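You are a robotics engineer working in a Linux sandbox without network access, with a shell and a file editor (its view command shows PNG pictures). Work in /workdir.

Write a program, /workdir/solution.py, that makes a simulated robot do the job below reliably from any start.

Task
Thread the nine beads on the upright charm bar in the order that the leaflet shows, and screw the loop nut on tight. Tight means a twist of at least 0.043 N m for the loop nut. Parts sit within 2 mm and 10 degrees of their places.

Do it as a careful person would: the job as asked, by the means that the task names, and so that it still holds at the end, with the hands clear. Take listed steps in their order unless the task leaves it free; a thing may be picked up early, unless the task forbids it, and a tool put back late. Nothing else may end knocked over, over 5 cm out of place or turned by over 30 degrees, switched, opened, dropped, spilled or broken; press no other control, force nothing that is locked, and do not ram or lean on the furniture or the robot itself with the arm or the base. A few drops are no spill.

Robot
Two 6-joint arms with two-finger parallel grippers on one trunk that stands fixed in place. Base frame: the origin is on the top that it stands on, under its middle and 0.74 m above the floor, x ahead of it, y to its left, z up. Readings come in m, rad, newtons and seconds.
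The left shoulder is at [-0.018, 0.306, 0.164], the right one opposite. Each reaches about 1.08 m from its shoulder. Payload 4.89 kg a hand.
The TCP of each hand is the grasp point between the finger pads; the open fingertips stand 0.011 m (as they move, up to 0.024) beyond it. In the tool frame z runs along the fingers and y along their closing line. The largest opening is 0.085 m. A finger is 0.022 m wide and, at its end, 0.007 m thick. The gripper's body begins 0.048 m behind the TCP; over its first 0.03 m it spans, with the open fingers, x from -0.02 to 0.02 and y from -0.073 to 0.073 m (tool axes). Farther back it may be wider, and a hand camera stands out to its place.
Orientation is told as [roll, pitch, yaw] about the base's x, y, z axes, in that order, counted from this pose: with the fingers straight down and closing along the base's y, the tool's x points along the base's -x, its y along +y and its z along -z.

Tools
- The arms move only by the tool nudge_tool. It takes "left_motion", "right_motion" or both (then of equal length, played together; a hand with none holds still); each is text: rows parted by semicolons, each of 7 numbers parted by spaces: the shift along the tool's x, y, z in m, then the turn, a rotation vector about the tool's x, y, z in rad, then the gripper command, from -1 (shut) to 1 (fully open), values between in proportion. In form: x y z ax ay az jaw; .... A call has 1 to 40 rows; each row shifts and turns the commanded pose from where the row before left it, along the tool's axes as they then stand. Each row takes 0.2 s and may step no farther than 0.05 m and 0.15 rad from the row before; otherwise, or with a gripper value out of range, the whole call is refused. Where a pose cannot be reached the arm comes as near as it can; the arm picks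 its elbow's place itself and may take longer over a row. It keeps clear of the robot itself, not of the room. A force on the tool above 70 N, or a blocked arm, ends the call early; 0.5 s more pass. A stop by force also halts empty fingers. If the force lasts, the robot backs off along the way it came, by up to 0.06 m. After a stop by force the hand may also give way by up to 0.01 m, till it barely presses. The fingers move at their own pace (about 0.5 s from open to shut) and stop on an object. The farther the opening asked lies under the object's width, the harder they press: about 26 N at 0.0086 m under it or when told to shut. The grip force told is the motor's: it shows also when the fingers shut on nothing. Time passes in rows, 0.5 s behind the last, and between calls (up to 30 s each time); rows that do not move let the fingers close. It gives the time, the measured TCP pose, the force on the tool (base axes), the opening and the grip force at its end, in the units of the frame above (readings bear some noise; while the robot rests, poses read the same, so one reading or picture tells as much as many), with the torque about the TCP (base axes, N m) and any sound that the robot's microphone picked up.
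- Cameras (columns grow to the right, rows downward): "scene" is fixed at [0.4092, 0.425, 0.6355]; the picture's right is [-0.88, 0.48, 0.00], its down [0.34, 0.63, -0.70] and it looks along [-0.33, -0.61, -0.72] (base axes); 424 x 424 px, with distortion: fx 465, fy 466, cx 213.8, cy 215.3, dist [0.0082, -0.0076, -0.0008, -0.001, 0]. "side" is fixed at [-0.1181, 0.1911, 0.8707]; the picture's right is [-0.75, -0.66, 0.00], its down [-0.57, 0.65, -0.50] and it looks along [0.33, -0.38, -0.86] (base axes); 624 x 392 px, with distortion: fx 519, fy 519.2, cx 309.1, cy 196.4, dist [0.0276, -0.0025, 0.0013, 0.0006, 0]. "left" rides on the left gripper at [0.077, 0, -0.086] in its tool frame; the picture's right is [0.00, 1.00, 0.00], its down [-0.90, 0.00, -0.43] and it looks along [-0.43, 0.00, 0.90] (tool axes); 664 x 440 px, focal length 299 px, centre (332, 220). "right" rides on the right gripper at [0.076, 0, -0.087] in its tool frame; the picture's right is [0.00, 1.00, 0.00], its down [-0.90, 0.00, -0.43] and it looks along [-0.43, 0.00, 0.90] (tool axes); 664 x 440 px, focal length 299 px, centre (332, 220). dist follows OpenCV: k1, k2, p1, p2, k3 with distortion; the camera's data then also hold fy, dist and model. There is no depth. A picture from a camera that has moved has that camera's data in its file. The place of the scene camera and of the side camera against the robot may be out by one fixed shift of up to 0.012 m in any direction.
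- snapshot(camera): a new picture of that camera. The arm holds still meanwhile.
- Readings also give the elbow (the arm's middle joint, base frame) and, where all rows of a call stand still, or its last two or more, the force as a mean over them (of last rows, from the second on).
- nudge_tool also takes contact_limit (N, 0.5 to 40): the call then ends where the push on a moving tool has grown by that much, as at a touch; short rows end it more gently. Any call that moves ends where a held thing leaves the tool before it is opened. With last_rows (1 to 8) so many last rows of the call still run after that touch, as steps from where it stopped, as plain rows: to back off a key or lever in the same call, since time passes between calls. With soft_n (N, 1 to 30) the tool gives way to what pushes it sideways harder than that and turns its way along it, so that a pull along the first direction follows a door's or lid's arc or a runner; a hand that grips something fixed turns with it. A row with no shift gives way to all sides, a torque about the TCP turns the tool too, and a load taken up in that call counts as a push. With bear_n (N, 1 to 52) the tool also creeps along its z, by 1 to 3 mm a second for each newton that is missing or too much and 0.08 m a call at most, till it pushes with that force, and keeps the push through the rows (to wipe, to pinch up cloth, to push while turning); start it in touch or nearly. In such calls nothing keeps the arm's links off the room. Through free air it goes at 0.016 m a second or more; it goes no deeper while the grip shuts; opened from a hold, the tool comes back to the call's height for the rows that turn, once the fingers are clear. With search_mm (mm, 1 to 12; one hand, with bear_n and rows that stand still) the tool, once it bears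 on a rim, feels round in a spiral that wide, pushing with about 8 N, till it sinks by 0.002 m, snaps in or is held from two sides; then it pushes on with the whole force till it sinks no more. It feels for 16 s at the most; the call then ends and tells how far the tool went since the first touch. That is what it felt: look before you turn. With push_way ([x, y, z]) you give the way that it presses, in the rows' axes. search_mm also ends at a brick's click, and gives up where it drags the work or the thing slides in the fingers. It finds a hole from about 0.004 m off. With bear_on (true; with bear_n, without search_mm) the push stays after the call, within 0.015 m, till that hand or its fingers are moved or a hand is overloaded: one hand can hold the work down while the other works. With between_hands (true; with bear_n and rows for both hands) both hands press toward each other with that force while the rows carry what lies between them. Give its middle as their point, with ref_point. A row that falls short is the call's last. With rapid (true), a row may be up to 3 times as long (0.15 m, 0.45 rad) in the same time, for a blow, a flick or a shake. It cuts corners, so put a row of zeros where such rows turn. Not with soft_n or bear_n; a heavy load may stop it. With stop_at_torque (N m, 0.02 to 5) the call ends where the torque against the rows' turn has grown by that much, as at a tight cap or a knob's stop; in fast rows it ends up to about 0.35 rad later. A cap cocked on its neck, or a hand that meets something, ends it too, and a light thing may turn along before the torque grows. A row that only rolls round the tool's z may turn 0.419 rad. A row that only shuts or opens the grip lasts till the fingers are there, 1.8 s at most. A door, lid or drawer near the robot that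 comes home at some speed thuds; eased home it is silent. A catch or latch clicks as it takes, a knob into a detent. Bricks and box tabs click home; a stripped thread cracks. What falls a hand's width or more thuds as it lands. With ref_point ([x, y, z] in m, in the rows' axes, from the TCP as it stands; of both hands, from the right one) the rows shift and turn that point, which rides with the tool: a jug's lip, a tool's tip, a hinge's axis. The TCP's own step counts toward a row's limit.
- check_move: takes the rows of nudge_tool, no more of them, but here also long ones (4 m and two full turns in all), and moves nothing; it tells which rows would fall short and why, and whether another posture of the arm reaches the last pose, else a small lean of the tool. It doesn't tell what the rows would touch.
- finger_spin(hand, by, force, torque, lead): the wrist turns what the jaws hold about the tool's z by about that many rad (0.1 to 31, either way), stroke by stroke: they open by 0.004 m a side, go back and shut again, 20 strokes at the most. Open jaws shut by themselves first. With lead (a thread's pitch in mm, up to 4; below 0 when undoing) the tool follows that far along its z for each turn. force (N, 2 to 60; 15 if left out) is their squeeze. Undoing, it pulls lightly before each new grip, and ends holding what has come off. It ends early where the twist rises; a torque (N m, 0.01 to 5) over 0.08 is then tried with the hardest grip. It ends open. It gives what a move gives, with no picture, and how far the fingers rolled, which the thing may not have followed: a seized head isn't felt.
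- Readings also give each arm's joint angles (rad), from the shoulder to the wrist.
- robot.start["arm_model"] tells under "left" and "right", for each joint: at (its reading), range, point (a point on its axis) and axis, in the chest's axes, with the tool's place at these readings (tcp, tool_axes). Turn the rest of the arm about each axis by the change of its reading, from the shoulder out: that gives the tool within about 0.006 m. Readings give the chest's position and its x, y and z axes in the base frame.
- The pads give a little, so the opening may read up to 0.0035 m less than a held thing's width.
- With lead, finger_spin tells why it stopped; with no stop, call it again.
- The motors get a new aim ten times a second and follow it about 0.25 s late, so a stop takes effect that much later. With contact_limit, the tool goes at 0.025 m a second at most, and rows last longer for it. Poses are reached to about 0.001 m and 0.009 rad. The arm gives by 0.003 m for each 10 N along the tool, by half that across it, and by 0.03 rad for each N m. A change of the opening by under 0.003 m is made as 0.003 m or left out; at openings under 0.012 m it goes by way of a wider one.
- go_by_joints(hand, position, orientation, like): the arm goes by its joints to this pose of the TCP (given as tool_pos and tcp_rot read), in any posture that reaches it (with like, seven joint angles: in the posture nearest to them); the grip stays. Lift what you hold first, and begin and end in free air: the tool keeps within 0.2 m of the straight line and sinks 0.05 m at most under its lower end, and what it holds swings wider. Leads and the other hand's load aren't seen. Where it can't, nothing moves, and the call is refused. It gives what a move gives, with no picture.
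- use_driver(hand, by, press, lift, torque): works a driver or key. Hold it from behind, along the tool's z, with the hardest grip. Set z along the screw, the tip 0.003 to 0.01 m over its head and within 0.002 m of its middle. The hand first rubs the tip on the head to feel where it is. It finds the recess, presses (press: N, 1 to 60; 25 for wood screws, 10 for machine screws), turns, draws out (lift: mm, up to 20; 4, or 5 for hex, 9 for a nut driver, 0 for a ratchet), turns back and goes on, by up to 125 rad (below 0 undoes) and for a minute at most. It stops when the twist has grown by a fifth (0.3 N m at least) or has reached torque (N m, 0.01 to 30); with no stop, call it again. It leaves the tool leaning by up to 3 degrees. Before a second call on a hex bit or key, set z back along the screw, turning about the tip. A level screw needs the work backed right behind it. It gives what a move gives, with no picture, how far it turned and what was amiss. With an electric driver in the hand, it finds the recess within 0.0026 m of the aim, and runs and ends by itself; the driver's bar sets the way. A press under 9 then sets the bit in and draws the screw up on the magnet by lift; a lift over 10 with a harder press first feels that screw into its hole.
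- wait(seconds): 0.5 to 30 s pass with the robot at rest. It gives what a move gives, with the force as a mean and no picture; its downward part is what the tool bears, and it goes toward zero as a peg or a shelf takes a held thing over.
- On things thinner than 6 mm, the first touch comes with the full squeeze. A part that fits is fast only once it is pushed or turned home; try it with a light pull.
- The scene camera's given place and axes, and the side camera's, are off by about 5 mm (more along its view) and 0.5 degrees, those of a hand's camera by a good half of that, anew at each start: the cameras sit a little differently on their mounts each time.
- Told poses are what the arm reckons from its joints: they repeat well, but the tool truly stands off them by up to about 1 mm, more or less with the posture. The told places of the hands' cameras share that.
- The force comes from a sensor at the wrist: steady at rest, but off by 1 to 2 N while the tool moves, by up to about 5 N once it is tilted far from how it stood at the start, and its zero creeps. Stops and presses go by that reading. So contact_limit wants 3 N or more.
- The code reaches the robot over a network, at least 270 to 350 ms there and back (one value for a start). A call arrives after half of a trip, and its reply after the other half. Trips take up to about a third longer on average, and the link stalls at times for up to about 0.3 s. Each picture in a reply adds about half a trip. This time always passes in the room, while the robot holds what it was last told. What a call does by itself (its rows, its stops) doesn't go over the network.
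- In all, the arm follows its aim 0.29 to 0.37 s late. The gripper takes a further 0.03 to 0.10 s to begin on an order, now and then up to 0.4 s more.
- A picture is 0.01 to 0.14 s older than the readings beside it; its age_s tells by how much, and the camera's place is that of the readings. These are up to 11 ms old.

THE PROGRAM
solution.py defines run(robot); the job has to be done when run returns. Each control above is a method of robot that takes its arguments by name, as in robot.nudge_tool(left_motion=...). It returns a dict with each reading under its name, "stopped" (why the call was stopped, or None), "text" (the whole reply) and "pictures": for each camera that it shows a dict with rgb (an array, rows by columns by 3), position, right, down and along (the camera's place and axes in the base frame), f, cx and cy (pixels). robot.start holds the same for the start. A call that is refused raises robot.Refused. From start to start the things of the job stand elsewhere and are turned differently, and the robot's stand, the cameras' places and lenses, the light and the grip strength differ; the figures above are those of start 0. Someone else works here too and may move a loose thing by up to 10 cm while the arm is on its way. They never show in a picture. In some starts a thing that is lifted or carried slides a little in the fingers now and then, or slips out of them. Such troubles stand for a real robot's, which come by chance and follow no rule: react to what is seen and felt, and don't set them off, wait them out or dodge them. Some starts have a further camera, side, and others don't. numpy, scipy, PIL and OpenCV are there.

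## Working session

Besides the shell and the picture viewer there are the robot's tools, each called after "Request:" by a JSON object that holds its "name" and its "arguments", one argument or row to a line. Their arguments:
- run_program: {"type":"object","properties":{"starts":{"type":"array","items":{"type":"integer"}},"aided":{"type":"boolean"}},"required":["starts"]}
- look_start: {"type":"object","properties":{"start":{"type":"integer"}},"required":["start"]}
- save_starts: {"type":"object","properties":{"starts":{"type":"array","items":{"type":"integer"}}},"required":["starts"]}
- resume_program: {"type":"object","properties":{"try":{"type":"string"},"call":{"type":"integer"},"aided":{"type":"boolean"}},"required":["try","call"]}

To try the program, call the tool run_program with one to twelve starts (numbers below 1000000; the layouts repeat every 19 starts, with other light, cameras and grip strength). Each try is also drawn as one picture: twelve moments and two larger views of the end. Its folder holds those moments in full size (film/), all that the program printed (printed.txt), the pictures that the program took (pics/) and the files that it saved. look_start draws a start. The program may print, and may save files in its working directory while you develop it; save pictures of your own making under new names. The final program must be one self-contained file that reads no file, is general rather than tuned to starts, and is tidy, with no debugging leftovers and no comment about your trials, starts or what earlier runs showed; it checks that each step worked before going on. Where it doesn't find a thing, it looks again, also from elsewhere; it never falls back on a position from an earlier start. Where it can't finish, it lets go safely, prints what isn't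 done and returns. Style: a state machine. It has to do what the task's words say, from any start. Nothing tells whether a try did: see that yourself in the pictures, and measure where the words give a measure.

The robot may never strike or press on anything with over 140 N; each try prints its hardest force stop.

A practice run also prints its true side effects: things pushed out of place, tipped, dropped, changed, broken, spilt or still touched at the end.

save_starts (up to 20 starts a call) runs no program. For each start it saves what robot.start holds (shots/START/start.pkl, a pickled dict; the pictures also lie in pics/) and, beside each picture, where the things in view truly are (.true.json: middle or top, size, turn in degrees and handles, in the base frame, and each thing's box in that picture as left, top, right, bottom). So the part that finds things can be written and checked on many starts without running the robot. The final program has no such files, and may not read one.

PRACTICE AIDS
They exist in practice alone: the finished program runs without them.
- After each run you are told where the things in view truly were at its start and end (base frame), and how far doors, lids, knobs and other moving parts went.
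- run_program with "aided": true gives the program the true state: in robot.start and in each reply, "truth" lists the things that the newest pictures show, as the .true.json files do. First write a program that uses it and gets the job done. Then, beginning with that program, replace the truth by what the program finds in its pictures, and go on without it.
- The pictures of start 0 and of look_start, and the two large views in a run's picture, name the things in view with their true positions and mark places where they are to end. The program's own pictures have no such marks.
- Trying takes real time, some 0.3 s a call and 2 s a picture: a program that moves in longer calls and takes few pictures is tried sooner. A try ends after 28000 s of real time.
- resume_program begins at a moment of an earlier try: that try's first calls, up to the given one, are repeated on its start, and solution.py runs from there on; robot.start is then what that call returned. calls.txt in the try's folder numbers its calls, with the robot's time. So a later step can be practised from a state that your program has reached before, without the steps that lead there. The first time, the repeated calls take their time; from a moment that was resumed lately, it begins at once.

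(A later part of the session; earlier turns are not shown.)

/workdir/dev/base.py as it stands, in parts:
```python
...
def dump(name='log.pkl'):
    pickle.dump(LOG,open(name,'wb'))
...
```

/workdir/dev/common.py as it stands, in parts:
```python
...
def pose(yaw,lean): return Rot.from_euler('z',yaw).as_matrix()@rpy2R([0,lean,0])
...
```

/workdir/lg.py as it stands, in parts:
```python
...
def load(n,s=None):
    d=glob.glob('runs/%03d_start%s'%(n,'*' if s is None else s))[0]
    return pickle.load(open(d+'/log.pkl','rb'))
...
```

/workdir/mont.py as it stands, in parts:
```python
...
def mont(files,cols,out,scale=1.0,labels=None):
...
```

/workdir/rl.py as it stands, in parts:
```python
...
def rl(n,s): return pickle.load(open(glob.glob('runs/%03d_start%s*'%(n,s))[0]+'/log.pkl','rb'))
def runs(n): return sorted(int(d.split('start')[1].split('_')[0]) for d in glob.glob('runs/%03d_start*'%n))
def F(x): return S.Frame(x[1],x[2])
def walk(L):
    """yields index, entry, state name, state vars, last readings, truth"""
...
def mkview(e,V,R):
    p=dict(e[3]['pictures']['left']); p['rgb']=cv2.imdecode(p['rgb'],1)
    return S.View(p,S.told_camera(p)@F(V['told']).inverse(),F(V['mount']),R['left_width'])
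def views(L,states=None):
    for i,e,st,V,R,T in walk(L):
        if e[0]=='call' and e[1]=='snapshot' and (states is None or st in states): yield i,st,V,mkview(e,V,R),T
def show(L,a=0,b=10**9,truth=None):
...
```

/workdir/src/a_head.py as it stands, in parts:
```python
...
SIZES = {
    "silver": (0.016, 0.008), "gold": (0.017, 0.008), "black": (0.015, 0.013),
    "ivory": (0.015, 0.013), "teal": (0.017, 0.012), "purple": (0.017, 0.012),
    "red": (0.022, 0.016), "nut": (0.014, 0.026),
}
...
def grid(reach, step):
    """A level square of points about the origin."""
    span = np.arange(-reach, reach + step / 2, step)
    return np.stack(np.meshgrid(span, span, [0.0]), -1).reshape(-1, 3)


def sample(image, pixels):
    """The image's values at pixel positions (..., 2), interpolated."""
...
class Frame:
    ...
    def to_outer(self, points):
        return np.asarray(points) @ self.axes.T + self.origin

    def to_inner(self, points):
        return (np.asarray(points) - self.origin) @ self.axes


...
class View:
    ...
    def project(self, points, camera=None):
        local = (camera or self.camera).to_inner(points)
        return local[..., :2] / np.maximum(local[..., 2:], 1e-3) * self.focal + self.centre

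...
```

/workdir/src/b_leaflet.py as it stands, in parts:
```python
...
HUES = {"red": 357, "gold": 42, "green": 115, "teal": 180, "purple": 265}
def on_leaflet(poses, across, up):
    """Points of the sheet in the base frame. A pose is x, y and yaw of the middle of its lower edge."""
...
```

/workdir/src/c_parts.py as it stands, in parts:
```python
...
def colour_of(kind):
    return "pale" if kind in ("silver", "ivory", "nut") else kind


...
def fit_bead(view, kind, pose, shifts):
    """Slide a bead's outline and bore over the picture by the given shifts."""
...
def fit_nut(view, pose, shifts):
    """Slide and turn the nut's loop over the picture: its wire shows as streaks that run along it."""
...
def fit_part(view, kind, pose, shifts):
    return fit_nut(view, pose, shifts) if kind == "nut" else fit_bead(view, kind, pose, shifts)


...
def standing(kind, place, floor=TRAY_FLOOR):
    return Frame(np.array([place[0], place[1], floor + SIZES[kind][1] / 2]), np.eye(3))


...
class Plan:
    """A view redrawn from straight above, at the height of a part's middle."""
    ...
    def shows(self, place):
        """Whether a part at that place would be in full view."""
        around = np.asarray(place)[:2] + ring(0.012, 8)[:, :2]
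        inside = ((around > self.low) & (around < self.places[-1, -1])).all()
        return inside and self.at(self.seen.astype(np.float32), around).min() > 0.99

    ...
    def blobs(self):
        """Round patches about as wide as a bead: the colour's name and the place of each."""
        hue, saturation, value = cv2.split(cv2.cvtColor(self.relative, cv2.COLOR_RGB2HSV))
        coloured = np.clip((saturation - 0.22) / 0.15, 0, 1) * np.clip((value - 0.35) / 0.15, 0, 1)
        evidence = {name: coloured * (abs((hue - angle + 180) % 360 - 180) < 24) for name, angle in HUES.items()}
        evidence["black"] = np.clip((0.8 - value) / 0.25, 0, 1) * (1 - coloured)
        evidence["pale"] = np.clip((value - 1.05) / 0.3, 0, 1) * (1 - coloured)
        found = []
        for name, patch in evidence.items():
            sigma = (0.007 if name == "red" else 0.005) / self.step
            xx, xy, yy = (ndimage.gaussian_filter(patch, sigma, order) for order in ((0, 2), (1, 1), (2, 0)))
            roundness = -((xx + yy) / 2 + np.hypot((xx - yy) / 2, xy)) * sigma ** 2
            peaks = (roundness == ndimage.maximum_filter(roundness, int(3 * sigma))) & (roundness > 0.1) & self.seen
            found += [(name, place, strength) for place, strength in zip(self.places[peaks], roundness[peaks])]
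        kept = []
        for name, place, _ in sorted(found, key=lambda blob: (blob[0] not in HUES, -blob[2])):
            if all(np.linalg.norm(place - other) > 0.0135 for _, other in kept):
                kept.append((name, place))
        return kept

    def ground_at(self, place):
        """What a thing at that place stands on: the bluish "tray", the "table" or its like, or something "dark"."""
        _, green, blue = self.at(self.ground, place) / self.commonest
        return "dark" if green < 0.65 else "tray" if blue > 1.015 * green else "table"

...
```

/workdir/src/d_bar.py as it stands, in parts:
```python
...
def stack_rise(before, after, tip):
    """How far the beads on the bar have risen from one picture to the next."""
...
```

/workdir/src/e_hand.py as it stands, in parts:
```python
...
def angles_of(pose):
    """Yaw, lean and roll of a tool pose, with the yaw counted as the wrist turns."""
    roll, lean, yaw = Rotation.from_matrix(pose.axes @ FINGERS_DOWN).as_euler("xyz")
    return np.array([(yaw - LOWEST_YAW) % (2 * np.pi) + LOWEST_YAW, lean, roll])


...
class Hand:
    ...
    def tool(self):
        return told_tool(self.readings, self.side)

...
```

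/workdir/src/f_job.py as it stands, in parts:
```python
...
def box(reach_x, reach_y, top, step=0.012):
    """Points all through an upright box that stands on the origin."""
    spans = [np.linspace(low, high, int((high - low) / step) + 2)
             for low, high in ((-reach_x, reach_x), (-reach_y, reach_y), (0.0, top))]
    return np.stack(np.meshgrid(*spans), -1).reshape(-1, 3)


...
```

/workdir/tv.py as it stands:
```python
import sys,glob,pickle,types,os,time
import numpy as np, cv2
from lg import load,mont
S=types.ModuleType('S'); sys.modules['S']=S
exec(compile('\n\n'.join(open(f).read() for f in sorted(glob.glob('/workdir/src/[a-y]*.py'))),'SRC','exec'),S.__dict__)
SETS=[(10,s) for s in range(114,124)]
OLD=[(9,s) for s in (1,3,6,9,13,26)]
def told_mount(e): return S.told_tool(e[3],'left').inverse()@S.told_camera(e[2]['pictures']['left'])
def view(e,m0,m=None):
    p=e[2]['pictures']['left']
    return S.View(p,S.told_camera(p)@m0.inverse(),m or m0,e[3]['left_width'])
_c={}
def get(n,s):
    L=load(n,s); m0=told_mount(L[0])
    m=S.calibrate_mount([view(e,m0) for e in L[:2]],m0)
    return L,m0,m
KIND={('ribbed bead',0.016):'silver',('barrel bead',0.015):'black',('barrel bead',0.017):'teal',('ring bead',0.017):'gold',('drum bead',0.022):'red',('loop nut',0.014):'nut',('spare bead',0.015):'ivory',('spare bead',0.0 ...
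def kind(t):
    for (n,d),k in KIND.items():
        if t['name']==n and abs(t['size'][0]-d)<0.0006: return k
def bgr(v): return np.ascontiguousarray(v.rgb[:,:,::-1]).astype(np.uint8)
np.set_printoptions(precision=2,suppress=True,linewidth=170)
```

```bash
cd /workdir && python3 rl.py 12 194 16 26 | cut -c1-150; python3 rl.py 12 194 48 78 silver | cut -c1-170; python3 - <<'E'
from rl import *
L=rl(12,194); ims=[]
for i,st,V,v,T in views(L,('find_bar','aim')):
    if i>70: break
    b=[t for t in T if t['name']=='charm bar'][0]; print(i,b['centre'],b['tilt'],V['vice'] and V['vice'][1],F(V['mount']).origin-F(V['told']).origin)
    c=v.project([*b['centre'][:2],0.16]).astype(int); im=bgr(v); 
    ims.append(cv2.resize(im[c[1]-75:c[1]+75,c[0]-50:c[0]+50],None,fx=3,fy=3,interpolation=cv2.INTER_CUBIC))
mont(ims,4,'view/a.png')
E
```

```text
16   #11 nudge_  [ 0.3485 -0.1095  0.3206] [0.002, -0.773, -0.237] 0.0852 [0.4, 1.8, -1.8] 
17   #12 snap 
18   fn find_leaflet [ 0.431 -0.129 -0.234]
19   fn read_order ['silver', 'black', 'gold', 'teal', 'red', 'teal', 'gold', 'black', 'silver']
20 == find_bar 25.4 silver place None grip None
21   fn find_vice [ 0.2608 -0.0905  0.    ]
22   #13 nudge_  [ 0.2597 -0.0904  0.2254] [0.006, 0.005, 0.004] 0.0852 [0.7, 0.0, 0.0] 
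23   #14 snap 
24   fn find_tip [ 0.2598 -0.0934  0.175 ]
25   #15 nudge_  [ 0.2605 -0.0936  0.2252] [-0.002, -0.005, -0.005] 0.0852 [0.2, 0.0, -0.1] 
26   #16 snap 
48   #29 nudge_ 3.0 [0.2228 0.0762 0.0276] [0.0, -0.004, 0.003] 0.0287 [0.4, 0.3, 1.7] stopped in row 17 (left hand): the force on the tool changed by as muc
49   #30 nudge_  [0.2228 0.0761 0.0296] [-0.002, 0.005, -0.005] 0.0287 [0.1, 0.0, -0.1] 
50   #31 snap [([0.223, 0.077, 0.008], 0), ([0.318, -0.241, 0.008], 0)]
51   fn fit_part (array([0.2225, 0.0765, 0.0086]), np.float64(1.89), np.float32(0.76))
52   #32 nudge_  [0.2227 0.0762 0.0294] [-0.002, 0.005, -0.005] 0.016 [0.2, 0.1, -0.3] 
53 == aim 57.0 silver place [0.2225 0.0761] grip [0. 0.]
54   #33 nudge_  [ 0.2585 -0.094   0.2246] [0.0, -0.002, 0.004] 0.016 [-0.3, 0.2, 0.4] 
55   #34 snap [([0.259, -0.094, 0.203], 1), ([0.318, -0.241, 0.008], 0)]
56   fn find_tip [ 0.2595 -0.0931  0.175 ]
57   fn fit_part (array([ 0.2648, -0.0935,  0.2081]), np.float64(1.44), np.float32(0.19))
58 == thread_bead 60.3 silver place [0.2225 0.0761] grip [0. 0.]
59   #35 nudge_  [ 0.2537 -0.0926  0.2104] [0.002, -0.002, -0.005] 0.016 [0.2, -0.3, 0.2] 
60   #36 nudge_ 3.0 [ 0.2538 -0.0933  0.1999] [0.0, 0.007, -0.005] 0.016 [0.2, 0.6, 0.1] stopped in row 8 (left hand): the force on the tool changed by as much
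61 !! the bead came down on the bar's tip
62 == aim 64.3 silver place [0.2225 0.0761] grip [0. 0.]
63   #37 nudge_  [ 0.2591 -0.0923  0.2257] [-0.004, -0.003, -0.005] 0.016 [0.0, 0.2, -0.6] 
64   #38 snap [([0.26, -0.092, 0.205], 13), ([0.318, -0.241, 0.008], 0)]
65   fn find_tip [ 0.2596 -0.0939  0.175 ]
66   fn fit_part (array([ 0.2735, -0.0932,  0.2084]), np.float64(1.1), np.float32(0.36))
67 == thread_bead 65.9 silver place [0.2225 0.0761] grip [0. 0.]
68   #39 nudge_  [ 0.2453 -0.0937  0.2112] [0.003, 0.005, -0.005] 0.016 [0.4, 0.3, 0.3] 
69   #40 nudge_ 3.0 [ 0.2456 -0.0945  0.1839] [-0.003, 0.005, -0.005] 0.016 [0.4, 0.1, -0.5] 
70   #41 nudge_ 4.0 [ 0.2456 -0.093   0.1318] [-0.003, 0.005, -0.005] 0.016 [0.7, -0.5, 0.0] 
71   #42 nudge_  [ 0.2456 -0.093   0.1319] [-0.003, 0.005, -0.005] 0.016 [0.8, -0.5, -0.1] 
72   #43 nudge_  [ 0.2456 -0.093   0.1319] [-0.003, 0.005, -0.005] 0.034 [0.8, -0.3, 0.0] 
73 == check_bead 77.0 silver place [0.2225 0.0761] grip [0. 0.]
74   #44 nudge_  [ 0.2595 -0.0935  0.2254] [0.0, 0.005, 0.003] 0.034 [0.1, -0.2, -0.4] 
75   #45 snap [([0.238, -0.128, 0.016], 180), ([0.318, -0.241, 0.008], 0)]
76   fn stack_change 0.12557912
77 !! the silver bead isn't on the bar
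78 == survey 78.9 silver place [0.2225 0.0761] grip [0. 0.]
23 [0.26, -0.092, 0.094] 1 None [ 0.0024  0.0023 -0.0024]
26 [0.26, -0.092, 0.094] 1 None [ 0.0024  0.0023 -0.0024]
55 [0.26, -0.092, 0.094] 1 [ 0.2608 -0.0905  0.    ] [ 0.0024  0.0023 -0.0024]
64 [0.26, -0.092, 0.094] 1 [ 0.2608 -0.0905  0.    ] [ 0.0024  0.0023 -0.0024]
```

View /workdir/view/a.png

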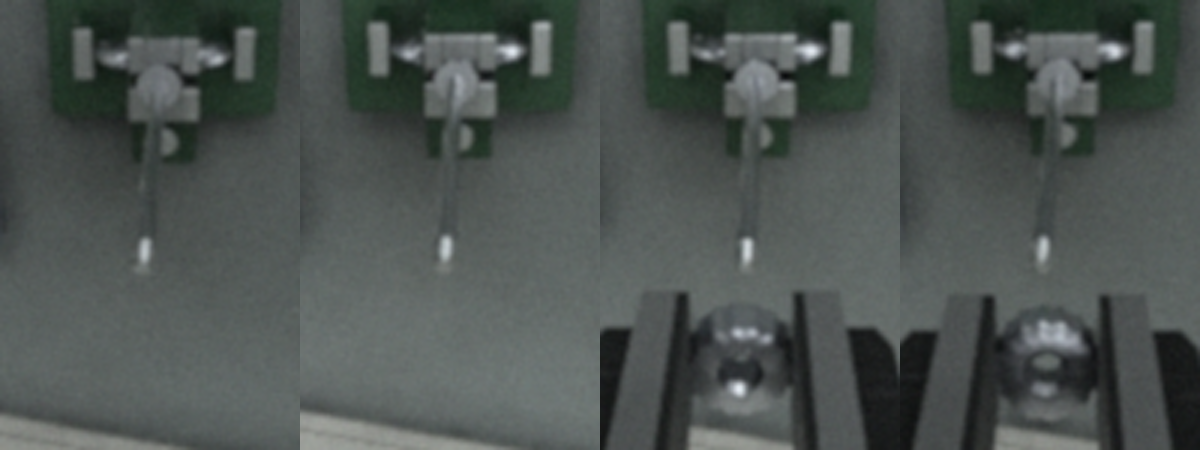

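```bash
cd /workdir && cat > mk_inhand.py <<'E'
from rl import *
D=[]
for n in map(int,sys.argv[1:]):
  for s in runs(n):
    L=rl(n,s); empty=None; at=None
    for i,e,st,V,R,T in walk(L):
        if e[0]=='call' and e[1]=='snapshot':
            if st in('find_bar','check_bead'): empty=(e,V,R)
            if st=='grasp': at=(e,V,R)
            if st=='aim' and T:
                v=mkview(e,V,R); k=V['to_do'][0]; t=min([t for t in T if kind(t)==k],key=lambda t:np.linalg.norm(t['centre']-v.tool.origin))
                D.append(dict(n=n,s=s,i=i,k=k,aim=(e,V,R),empty=empty,at=at,t=t))
pickle.dump(D,open('inhand.pkl','wb')); print(len(D))
E
python3 mk_inhand.py 11 12; python3 - <<'E'
from rl import *
D=pickle.load(open('inhand.pkl','rb')); ims=[]; lab=[]
for d in D:
    if d['k'] not in('silver','black') : continue
    v=mkview(*d['aim']); c=v.project(d['t']['centre']).astype(int); ims.append(cv2.resize(bgr(v)[c[1]-45:c[1]+45,c[0]-28:c[0]+28],None,fx=1.9,fy=1.9,interpolation=cv2.INTER_CUBIC)); lab.append(str(d['s']))
mont(ims,12,'view/a.png',1,lab)
E
```

```text
93
```

View /workdir/view/a.png

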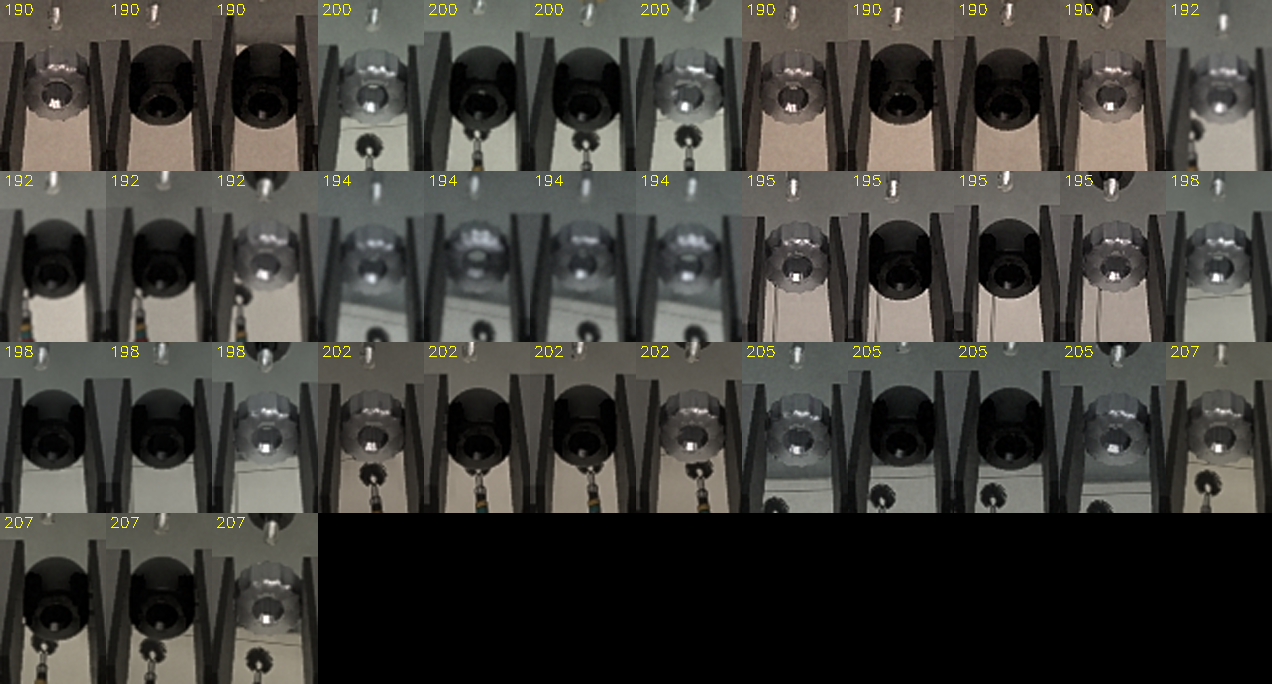

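```bash
cd /workdir && cat > a4.py <<'E'
from rl import *
D=pickle.load(open('inhand.pkl','rb')); sl=np.arange(-0.008,0.00801,0.0002); res={}
for d in D:
    k=d['k']; V=d['aim'][1]; v=mkview(*d['aim']); a=mkview(*d['at']); em=mkview(*d['empty']); held=F(V['held']); m=F(V['mount'])
    if (d['s'],d['i']) in ((194,64),) or d['s']==194 and abs(held.origin[0])>0.003: continue
    si=held.origin-m.origin; si/=np.linalg.norm(si); ac=np.cross(si,(0,1,0)); pose=v.tool@held
    tr=(v.tool.to_inner(d['t']['centre'])-held.origin)@ac
    shifts=np.outer(sl,v.tool.axes@ac); dia,h=S.SIZES[k]
    mv=(v.project(pose.origin+shifts)-v.project(pose.origin))[:,None]
    if k!='nut':
        fits=[S.fit_bead(v,k,pose,shifts[j:j+1]) for j in range(len(sl))]; s1=np.array([f.score*0.42 for f in fits]); s2=np.array([f.hollow for f in fits])
    else: s1=s2=np.zeros(len(sl))
    # template: plane through the centre, facing the camera
    L_=rl(d['n'],d['s']) if 0 else None
    half=(dia*0.8+h*0.6)/2*0.85
    pts=np.array([u*ac+(0,w,0) for u in np.linspace(-half,half,41) for w in np.linspace(-0.3*dia,0.3*dia,15) if (u/half)**2+(w/dia*2)**2<1])
    p_at=S.fit_part(a,k,S.standing(k,V['place']),S.grid(0.002,0.0004)).pose.origin
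    ref=S.sample(a.smooth_log,a.project(p_at+pts@a.tool.axes.T)).mean(-1); new=S.sample(v.smooth_log,v.project(pose.origin+pts@v.tool.axes.T)+mv).mean(-1)
    z=lambda x:(x-x.mean(-1,keepdims=True))/x.std(-1,keepdims=True)
    s3=(z(ref)*z(new)).mean(-1)
    res[d['n'],d['s'],d['i']]=(k,tr,s1,s2,s3,V['grip'])
pickle.dump(res,open('a4.pkl','wb'))
E
python3 a4.py; cat > a5.py <<'E'
from rl import *
res=pickle.load(open('a4.pkl','rb')); sl=np.arange(-0.008,0.00801,0.0002)*1000
np.set_printoptions(precision=1)
for k in ('silver','black','gold','teal','red','nut'):
    R=[r for r in res.values() if r[0]==k]; print(k,'truth',np.array([r[1]*1000 for r in R]))
    for nm,f in (('old',lambda r:r[2]+0.3*r[3]),('ncc',lambda r:r[4]),('both',lambda r:r[2]+r[4]*0.5)):
        print('  ',nm.ljust(5),np.array([sl[f(r).argmax()] for r in R]))
    print('   peak ',np.array([r[4].max() for r in R]))
E
python3 a5.py
```

```text
silver truth [ 0.8 -0.2  0.4  0.2  0.9 -0.4  1.2 -0.2  0.6 -0.5  0.8  0.1  0.9  0.4  0.9  0.3  0.8  0.5  0.1]
   old   [-0.6 -0.8 -0.  -0.2  0.4 -0.6  0.2  7.4  7.2 -1.2  0.2 -0.2  0.2 -0.2 -0.  -0.   0.2 -0.2 -0.8]
   ncc   [-0.6 -0.6  8.  -0.2  0.4 -0.2  0.2 -0.  -0.2 -0.8  0.2 -0.   0.2  8.  -0.   0.2  0.2 -0.  -0.8]
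   both  [-0.6 -0.8  0.2 -0.2  0.4 -0.6  0.4 -0.2 -0.4 -1.   0.2 -0.2  0.2 -0.2 -0.   0.2  0.2 -0.  -0.6]
   peak  [0.6 0.5 0.7 0.6 0.7 0.6 0.7 0.7 0.6 0.6 0.7 0.6 0.7 0.7 0.7 0.8 0.7 0.8 0.7]
black truth [ 0.1  3.8  0.4  0.2  0.8  0.3  1.1  0.7 -0.6  0.9  1.   0.4  1.1  1.   1.8  2.3  1.8 -0. ]
   old   [-0.2  3.2  0.8  0.6 -0.2  0.2  0.8  0.6 -0.6  0.8  0.8  0.2  1.2  0.6  1.2  2.   1.2 -0. ]
   ncc   [-8.   3.6 -0.   0.6 -0.2  0.6  0.4  0.4 -0.8  0.4  1.   0.6  0.2  0.6  0.4  2.4  0.6 -0.8]
   both  [-1.2  3.2  0.8  0.6 -0.2  0.4  0.8  0.6 -0.6  0.8  1.   0.4  1.2  0.6  1.2  2.   1.2 -0. ]
   peak  [0.7 0.7 0.6 0.7 0.6 0.7 0.7 0.7 0.7 0.7 0.7 0.7 0.7 0.7 0.7 0.7 0.7 0.7]
gold truth [ 0.6  0.8 -0.5 -0.5 -0.   0.1  0.  -0.4  0.3 -0.7  0.6  0.2 -0.   1.   0.5  0.5  0.3  0.2]
   old   [-0.4 -0.  -0.6 -0.8 -0.4 -0.  -0.  -0.2 -0.  -0.6  0.4  0.2 -0.6 -0.  -0.   0.2 -0.  -0.2]
   ncc   [-0.   0.6  0.4 -0.  -0.2  0.6  0.8  0.4  0.2 -0.2  1.2  1.   7.8  0.2  0.4  0.8  0.4  0.2]
   both  [-0.2  0.2 -0.6 -0.6 -0.4  0.2  0.2 -0.   0.2 -0.4  0.6  0.4 -0.4 -0.  -0.   0.4  0.2 -0. ]
   peak  [0.7 0.7 0.5 0.6 0.7 0.7 0.7 0.7 0.7 0.6 0.7 0.7 0.7 0.8 0.7 0.7 0.7 0.8]
teal truth [0.5 0.6 0.6 0.4 1.3 0.9 0.8 0.8 1.3 1.  0.8 0.7 1.5 0.7 0.4 0.1 0.5 0.9]
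   old   [ 0.2  0.4 -0.  -0.   0.8 -0.2  0.6  0.4  0.6  0.2  0.4  0.6 -0.2  0.8  0.8  0.8  0.4  0.4]
   ncc   [ 4.8  0.6  0.4  0.2  1.   0.2  0.8  0.8  0.4  0.2  0.8  1.2 -0.   0.6  0.6  0.4  0.2  0.4]
   both  [ 0.2  0.4  0.2 -0.   0.8 -0.   0.6  0.4  0.6  0.2  0.4  0.8 -0.2  0.8  0.8  0.8  0.4  0.6]
   peak  [0.3 0.5 0.6 0.5 0.6 0.5 0.5 0.5 0.5 0.6 0.5 0.5 0.4 0.6 0.4 0.6 0.5 0.6]
red truth [0.8 0.5 0.4 1.1 0.8 1.1 0.2 0.6 1.6]
   old   [-0.2 -0.2 -0.2  0.4  0.4  0.4 -0.4 -0.   0.2]
   ncc   [-0.   0.2  0.4  0.8  0.8  0.6 -0.2  0.2  0.4]
   both  [-0.2 -0.   0.2  0.6  0.6  0.4 -0.2  0.2  0.2]
   peak  [0.7 0.8 0.7 0.7 0.6 0.7 0.7 0.7 0.7]
nut truth [-0.1  0.2 -0.4 -0.1  0.2  0.5 -0.4 -0.4  0.2]
   old   [-8. -8. -8. -8. -8. -8. -8. -8. -8.]
   ncc   [-0.  -2.4 -0.  -0.4  0.2  0.8 -0.  -0.   0.6]
   both  [-0.  -2.4 -0.  -0.4  0.2  0.8 -0.  -0.   0.6]
   peak  [0.5 0.4 0.4 0.5 0.4 0.5 0.5 0.5 0.3]
```

```bash
cd /workdir && cat > a6.py <<'E'
from rl import *
np.set_printoptions(precision=1)
yw=lambda A:np.degrees(np.arctan2(A[1,0],A[0,0])); w=lambda a:round((a+90)%180-90)
ims=[];lab=[]
for n in map(int,sys.argv[1:]):
  for s in runs(n):
    L=rl(n,s); out=[]
    for i,e,st,V,R,T in walk(L):
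        if not V.get('to_do') or V['to_do'][0]!='nut' or not T: continue
        t=[t for t in T if kind(t)=='nut']
        if not t: continue
        t=t[0]
        if e[0]=='call' and e[1]=='snapshot':
            v=mkview(e,V,R)
            if st in('grasp','aim','check_nut'):
                c=v.project(t['centre']).astype(int); ims.append(cv2.resize(bgr(v)[c[1]-40:c[1]+40,c[0]-30:c[0]+30],None,fx=2.4,fy=2.4,interpolation=cv2.INTER_CUBIC)); lab.append('%d %s'%(s,st))
            if st=='check_nut':
                f=S.fit_nut(v,S.standing('nut',V['tip'],V['stack_top']+0.001),S.grid(0.004,0.0005)); out.append('END true %d est %d sc %.1f handyaw %.1f'%(t['yaw'],w(yw(f.pose.axes)),f.score,S.angles_of(v.tool)[0])); break
        if e[0]=='fn' and e[1]=='identify' and e[3][0]=='nut': out.append('id %d'%w(yw(e[3][1][2])-t['yaw']))
        if e[0]=='fn' and e[1]=='fit_part': out.append('%s %d(%d)'%(st,w(yw(e[3][1][2])-t['yaw']),w(t['yaw']-np.degrees(S.angles_of(v.tool)[0]))))
        if e[0]=='fn' and e[1]=='stack_rise': out.append('rise %.1f true %d'%(e[3]*1000,t['yaw']))
        if e[0]=='call' and e[1]=='finger_spin': out.append('%.1f'%e[3]['fingers rolled'])
    if out: print(s,'vice %.0f'%yw(V['vice'][2]),' | '.join(out))
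mont(ims[:27],9,'view/a.png',1,lab[:27])
E
python3 a6.py 11 12
```

```text
200 vice 0 id -4 | grasp -7(-62) | aim -4(-62) | rise 3.3 true -86 | 18.9 | 15.7 | 2.2 | END true -83 est -75 sc 1.1 handyaw 3.7
190 vice 0 id -11 | grasp -2(86) | aim 4(86) | rise 4.5 true -88 | 19.5 | 15.7 | 2.3 | END true -82 est -78 sc 1.1 handyaw -2.0
192 vice 0 id -11 | grasp -8(-55) | aim 2(-56) | rise 3.5 true -83 | 18.9 | 15.7 | 2.2 | END true -81 est -78 sc 1.0 handyaw 3.7
195 vice -1 id -6 | grasp -6(-54) | aim 3(-55) | rise 3.8 true -86 | 18.7 | 18.9 | 0.0 | END true -84 est -84 sc 1.1 handyaw -0.6
198 vice 0 id -4 | grasp -4(-56) | aim 2(-56) | rise 3.8 true -86 | 18.7 | 15.7 | 3.3 | END true -81 est -84 sc 0.9 handyaw -0.6
202 vice 0 id -12 | grasp 3(-78) | aim 3(-78) | rise 3.3 true -93 | 19.0 | 15.7 | 2.3 | END true -93 est -75 sc 0.8 handyaw -2.5
205 vice 0 id -6 | grasp -6(-66) | aim 1(-67) | rise 1.7 true -84 | 18.9 | 18.9 | 0.1 | END true -81 est -78 sc 1.1 handyaw -0.5
207 vice 0 id -14 | grasp -5(-43) | aim -6(-42) | rise 1.3 true -85 | aim 5(-80) | rise 3.8 true -122 | 1.3 | 15.0 | 18.5 | 2.0 | END true -83 est -81 sc 1.2 handyaw -1.4
```

View /workdir/view/a.png

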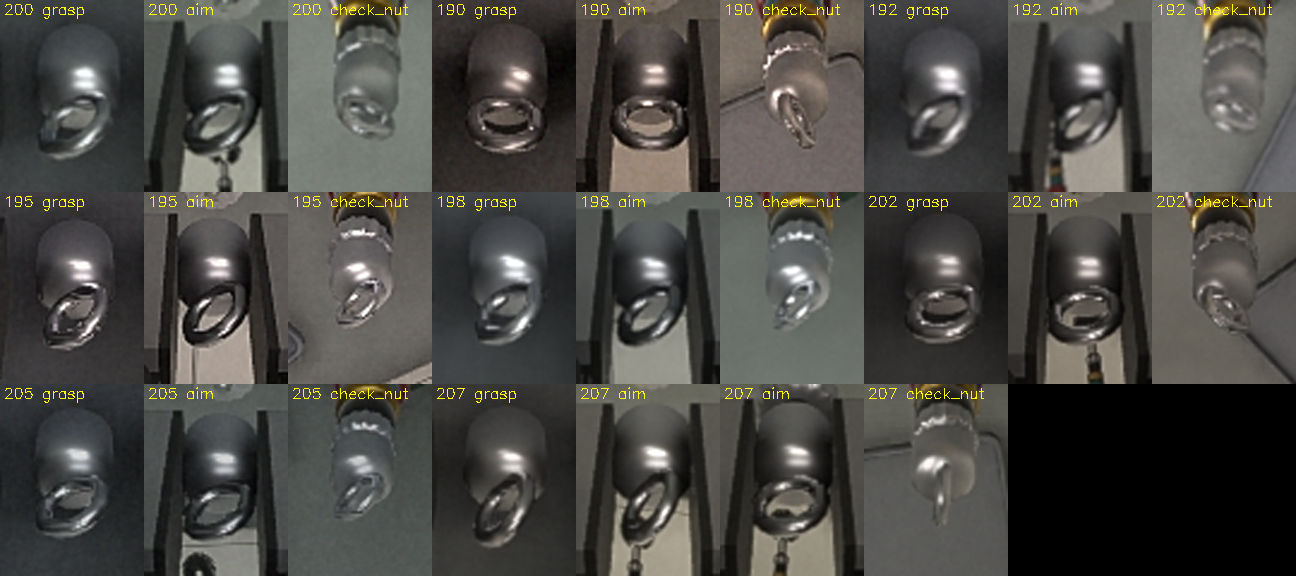

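```bash
cd /workdir && cat > a7.py <<'E'
from rl import *
ims=[]
for n in map(int,sys.argv[1:]):
  for s in runs(n):
    L=rl(n,s); vs=[(i,V,v,T) for i,st,V,v,T in views(L,('start_nut',))]
    for (i,V,a,Ta),(j,_,b,Tb) in zip(vs[::2],vs[1::2]):
        z=lambda T:[t['foot_top_z'][1] for t in T if t['name']=='charm bar']
        nz=lambda T:[t['foot_top_z'][0] for t in T if kind(t)=='nut']
        print(s,i,'tcp',a.tool.origin,((b.tool.origin-a.tool.origin)*1000).round(1),'bar',z(Ta),z(Tb),'nut',nz(Ta),nz(Tb),'est %.1f'%(S.stack_rise(a,b,V['tip'])*1000),[e[3]['left_wrist_force'] for e in L[i:j] if e[0]=='call' and e[1]=='nudge_tool'])
        if s in(205,207,195):
          for v in(a,b):
            c=v.project([*V['tip'][:2],0.15]).astype(int); ims.append(cv2.resize(bgr(v)[c[1]-70:c[1]+90,c[0]-35:c[0]+35],None,fx=2.3,fy=2.3,interpolation=cv2.INTER_CUBIC))
mont(ims,8,'view/a.png')
E
python3 a7.py 11 12; python3 - <<'E'
from rl import *
L=rl(12,192); i=[i for i,e in enumerate(L) if e[0]=='setback' and 'short' in e[1]][0]; show(L,i-8,i); print(L[i-1][3]['text'].split('chest')[0][-420:])
print([e for e in L if e[0]=='call' and e[1]=='finger_spin'][-1][3]['text'].split('\n')[7:22])
E
```

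```text
200 404 tcp [ 0.312  -0.0959  0.2019] [-0.1  0.1  3.2] bar [0.176] [0.179] nut [0.174] [0.177] est 3.3 [[-0.5, 0.0, -0.4]]
190 490 tcp [ 0.2593 -0.1456  0.2025] [0.5 0.2 3.5] bar [0.176] [0.179] nut [0.174] [0.177] est 4.5 [[0.1, 0.0, -1.4]]
192 344 tcp [ 0.3112 -0.145   0.2022] [-0.1 -0.   3.6] bar [0.176] [0.18] nut [0.174] [0.178] est 3.5 [[0.0, 0.1, -0.6]]
195 357 tcp [ 0.2607 -0.0458  0.2026] [0.3 0.2 3.2] bar [0.176] [0.179] nut [0.174] [0.177] est 3.8 [[0.1, -1.5, -0.8]]
198 342 tcp [ 0.311  -0.0945  0.2022] [0.  0.2 3.6] bar [0.176] [0.179] nut [0.174] [0.177] est 3.8 [[0.2, 0.2, -1.1]]
202 369 tcp [ 0.2594 -0.0458  0.2016] [-0.3 -0.8  3.5] bar [0.176] [0.18] nut [0.174] [0.178] est 3.3 [[0.7, 1.7, -2.0]]
205 340 tcp [ 0.2605 -0.0457  0.2024] [-0.8 -0.   3.2] bar [0.176] [0.179] nut [0.174] [0.177] est 1.7 [[-1.2, 0.7, -1.9]]
207 359 tcp [ 0.2606 -0.0459  0.2017] [-0.7 -0.   3.2] bar [0.176] [0.179] nut [0.174] [0.177] est 1.3 [[-0.4, 0.6, -2.1]]
207 372 tcp [ 0.2596 -0.046   0.2169] [-0.1  0.3  4. ] bar [0.191] [0.195] nut [0.189] [0.193] est 3.8 [[-0.5, 0.2, -1.0]]
352   #225 finger  [ 0.3107 -0.1425  0.1968] [-0.032, 0.005, -2.576] 0.022 [0.3, -0.4, 0.3] the twist at the wrist rose to the torque asked for
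353 == check_nut 514.5 nut place [ 0.1666 -0.2668] grip [0. 0.]
354   #226 nudge_  [ 0.3107 -0.1425  0.1967] [-0.032, 0.005, -2.576] 0.0335 [0.5, -0.5, 0.3] 
355   #227 nudge_  [ 0.3107 -0.1426  0.2356] [-0.032, 0.005, -2.576] 0.034 [0.2, 0.1, 0.5] 
356   #228 snap 
357 !! the nut isn't on the bar
358 == survey 517.1 nut place [ 0.1666 -0.2668] grip [0. 0.]
359   #229 nudge_  [ 0.3099 -0.1192  0.2597] [-0.019, 0.117, 2.3] 0.0853 [-0.6, 0.3, 0.2] 
360 !! the arm fell short of its aim
1 is at the shoulder); short by 0.003 m and 0.105 rad)
right_tool_pos: [-0.273, -0.7923, 0.4196]
right_tcp_rot: [-0.002, -0.002, -1.0]
right_wrist_force: [0.1, 0.2, 0.4]
right_wrist_torque: [-0.03, 0.0, 0.0]
right_width: 0.0853
right_grasp_force: 0.1
right_joint angles: [-2.573, -0.01, 0.0, 1.396, 1.388, 1.569, -1.573]
right_elbow: [0.068, -0.423, 0.5889]
left joints allow a turn about the tool's z of: [0.0, -6.109]

['left_grasp_force: 0.1', 'left_joint angles: [0.935, 0.33, 0.0, 1.564, 1.862, 1.578, -1.641]', 'left_elbow: [0.136, 0.305, 0.5661]', 'right_tool_pos: [-0.273, -0.7923, 0.4196]', 'right_tcp_rot: [-0.002, -0.002, -1.0]', 'right_wrist_force: [0.1, 0.1, 0.5]', 'right_mean force: [0.02, 0.12, 0.57]', 'right_wrist_torque: [-0.01, 0.0, 0.0]', 'right_width: 0.0853', 'right_grasp_force: 0.1', 'right_joint angles: [-2.573, -0.01, 0.0, 1.396, 1.388, 1.569, -1.573]', 'right_elbow: [0.068, -0.423, 0.5889]', 'chest position: [-0.0, -0.0, 0.164]', 'chest axes: [[1.0, 0.0, 0.0], [0.0, 1.0, 0.0], [0.0, 0.0, 1.0]]', 'fingers rolled: 2.234']
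```

View /workdir/view/a.png

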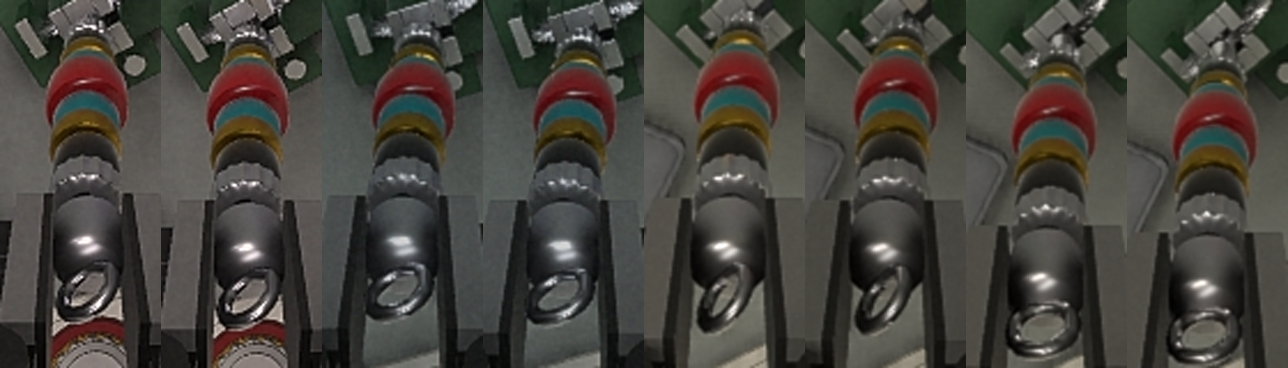

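```bash
cd /workdir && cat > a8.py <<'E'
from rl import *
np.set_printoptions(precision=3)
ims=[];lab=[]
for n in map(int,sys.argv[1:]):
  for s in runs(n):
    L=rl(n,s); sv=None
    for i,e,st,V,R,T in walk(L):
        if e[0]=='call' and e[1]=='snapshot':
            if st=='survey': sv=(e,V,R); Ts=T
            last=(e,V,R)
        if e[0]=='setback':
            if "on the bar" in e[1]: break
            if st not in('approach','grasp') or e[1] in('that is nut, not silver','that is ivory, not silver','that is ivory, not nut'): continue
            p=V['place']; nr=lambda T:min([(round(np.linalg.norm(p-t['centre'][:2])*1000),kind(t) or t['name']) for t in T if t['centre'][2]<0.03 and 'tray' not in t['name']]+[(999,'')])
            print(len(ims)//2,s,i,e[1][:34],V['to_do'][0],p,nr(Ts or []),nr(T or []))
            for w in(sv,last):
                v=mkview(*w); P=S.Plan(v,p-0.045,p+0.045); ims.append(cv2.resize(P.rgb[:,:,::-1].astype(np.uint8),(128,128),interpolation=cv2.INTER_CUBIC)); lab.append(str((len(ims)-1)//2))
mont(ims[:60],10,'view/a.png',1,lab[:60])
E
python3 a8.py 12
```

```text
0 190 108 the fingers need more room black [ 0.126 -0.301] (6, 'black') (6, 'black')
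1 190 169 the fingers need more room black [ 0.123 -0.306] (1, 'black') (1, 'black')
2 190 314 the fingers need more room red [0.182 0.045] (5, 'red') (5, 'red')
3 195 35 the silver part isn't where it was silver [ 0.229 -0.196] (2, 'nut') (30, 'nut')
4 195 82 the black part isn't where it was  black [0.204 0.067] (12, 'teal') (12, 'teal')
5 198 195 the teal part isn't where it was s teal [0.253 0.005] (6, 'teal') (33, 'teal')
6 202 66 the black part isn't where it was  black [0.153 0.054] (8, 'teal') (8, 'teal')
7 202 75 that is red, not black black [0.153 0.098] (13, 'red') (13, 'red')
8 202 266 the black part isn't where it was  black [0.204 0.055] (10, 'purple') (10, 'purple')
9 205 167 the fingers need more room red [0.208 0.132] (7, 'red') (7, 'red')
10 207 76 the fingers need more room black [ 0.208 -0.245] (3, 'black') (3, 'black')
11 207 176 the fingers need more room red [0.183 0.107] (7, 'red') (7, 'red')
```

View /workdir/view/a.png

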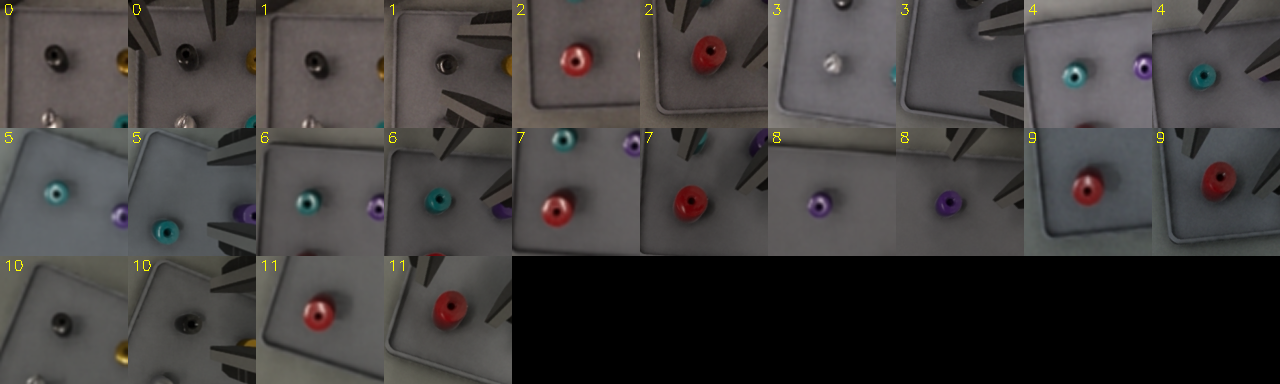

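```bash
cd /workdir && python3 - <<'E'
p='src/c_parts.py'; s=open(p).read()
s=s.replace('''"""Round patches about as wide as a bead: the colour's name and the place of each."""''','''"""Round patches about as wide as a bead: the colour's name and the place of each, the clearest first."""''')
s=s.replace('''            xx, xy, yy = (ndimage.gaussian_filter(patch, sigma, order)''','''            if name in HUES:
                patch = ndimage.grey_closing(patch, int(0.005 / self.step) * 2 + 1)
            xx, xy, yy = (ndimage.gaussian_filter(patch, sigma, order)''')
open(p,'w').write(s)
E
cat > mk_surv.py <<'E'
from rl import *
D=[]
for n in map(int,sys.argv[1:]):
  for s in runs(n):
    L=rl(n,s); c=0
    for i,e,st,V,R,T in walk(L):
        if e[0]=='call' and e[1]=='snapshot' and st=='survey' and T:
            c+=1
            if c in(1,5,9): D.append((s,e,V,R,T))
pickle.dump(D,open('surv.pkl','wb')); print(len(D))
E
python3 mk_surv.py 11 12; cat > a9.py <<'E'
from rl import *
from collections import defaultdict
np.set_printoptions(precision=1)
def bodies(V):
    a,u=np.meshgrid(np.linspace(-1,1,30)*0.21,np.linspace(-0.005,0.3,20))
    return [S.box(0.011,0.011,0.175)+V['tip']*[1,1,0],F(V['vice']).to_outer(np.vstack([S.box(0.05,0.038,0.03),S.box(0.015,0.032,0.056)])),S.on_leaflet(V['leaflet'],a.ravel(),u.ravel())]
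if __name__=='__main__':
  Er=defaultdict(list); Fa=defaultdict(int); miss=[]; bad=0
  for s,e,V,R,T in pickle.load(open('surv.pkl','rb')):
    v=mkview(e,V,R); P=S.Plan(v,*S.BENCH,bodies(V)); T=[t for t in T if kind(t) and t['centre'][2]<0.02]; got=set(); firstfalse={}
    for nm,b in P.blobs:
        d=[np.linalg.norm(b-t['centre'][:2]) if S.colour_of(kind(t))==nm else 1 for t in T]+[1]; i=np.argmin(d)
        if d[i]<0.009:
            Er[kind(T[i])].append(d[i]*1000); got.add(i)
            if P.ground_at(b)!='tray': print('offtray',s,kind(T[i]),P.ground_at(b))
            if nm in firstfalse: print('false first',s,nm,firstfalse[nm])
        else:
            Fa[nm,P.ground_at(b)]+=1
            if P.ground_at(b)=='tray': firstfalse[nm]=b*1000
    miss+=[(s,kind(t),P.shows(t['centre'])) for i,t in enumerate(T) if i not in got]
  for k in Er: print(k,np.percentile(Er[k],[50,90,100]))
  print(dict(Fa)); print(miss)
E
python3 a9.py
```

```text
30
offtray 194 silver table
offtray 194 silver table
teal [2.5 3.7 5.6]
red [3.  4.4 6.6]
gold [1.6 2.7 3.3]
purple [2.1 4.3 4.8]
ivory [2.6 4.8 6.3]
silver [4.3 5.6 6.7]
black [3.1 4.5 5.6]
nut [2.1 3.2 3.6]
{('teal', 'table'): 63, ('green', 'table'): 30, ('purple', 'table'): 33, ('black', 'table'): 161, ('black', 'dark'): 58, ('pale', 'dark'): 18, ('pale', 'table'): 82, ('black', 'tray'): 8, ('gold', 'dark'): 4}
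[(190, 'nut', np.True_), (200, 'ivory', np.False_), (200, 'ivory', np.False_), (200, 'ivory', np.False_), (194, 'silver', np.False_), (194, 'silver', np.False_)]
```

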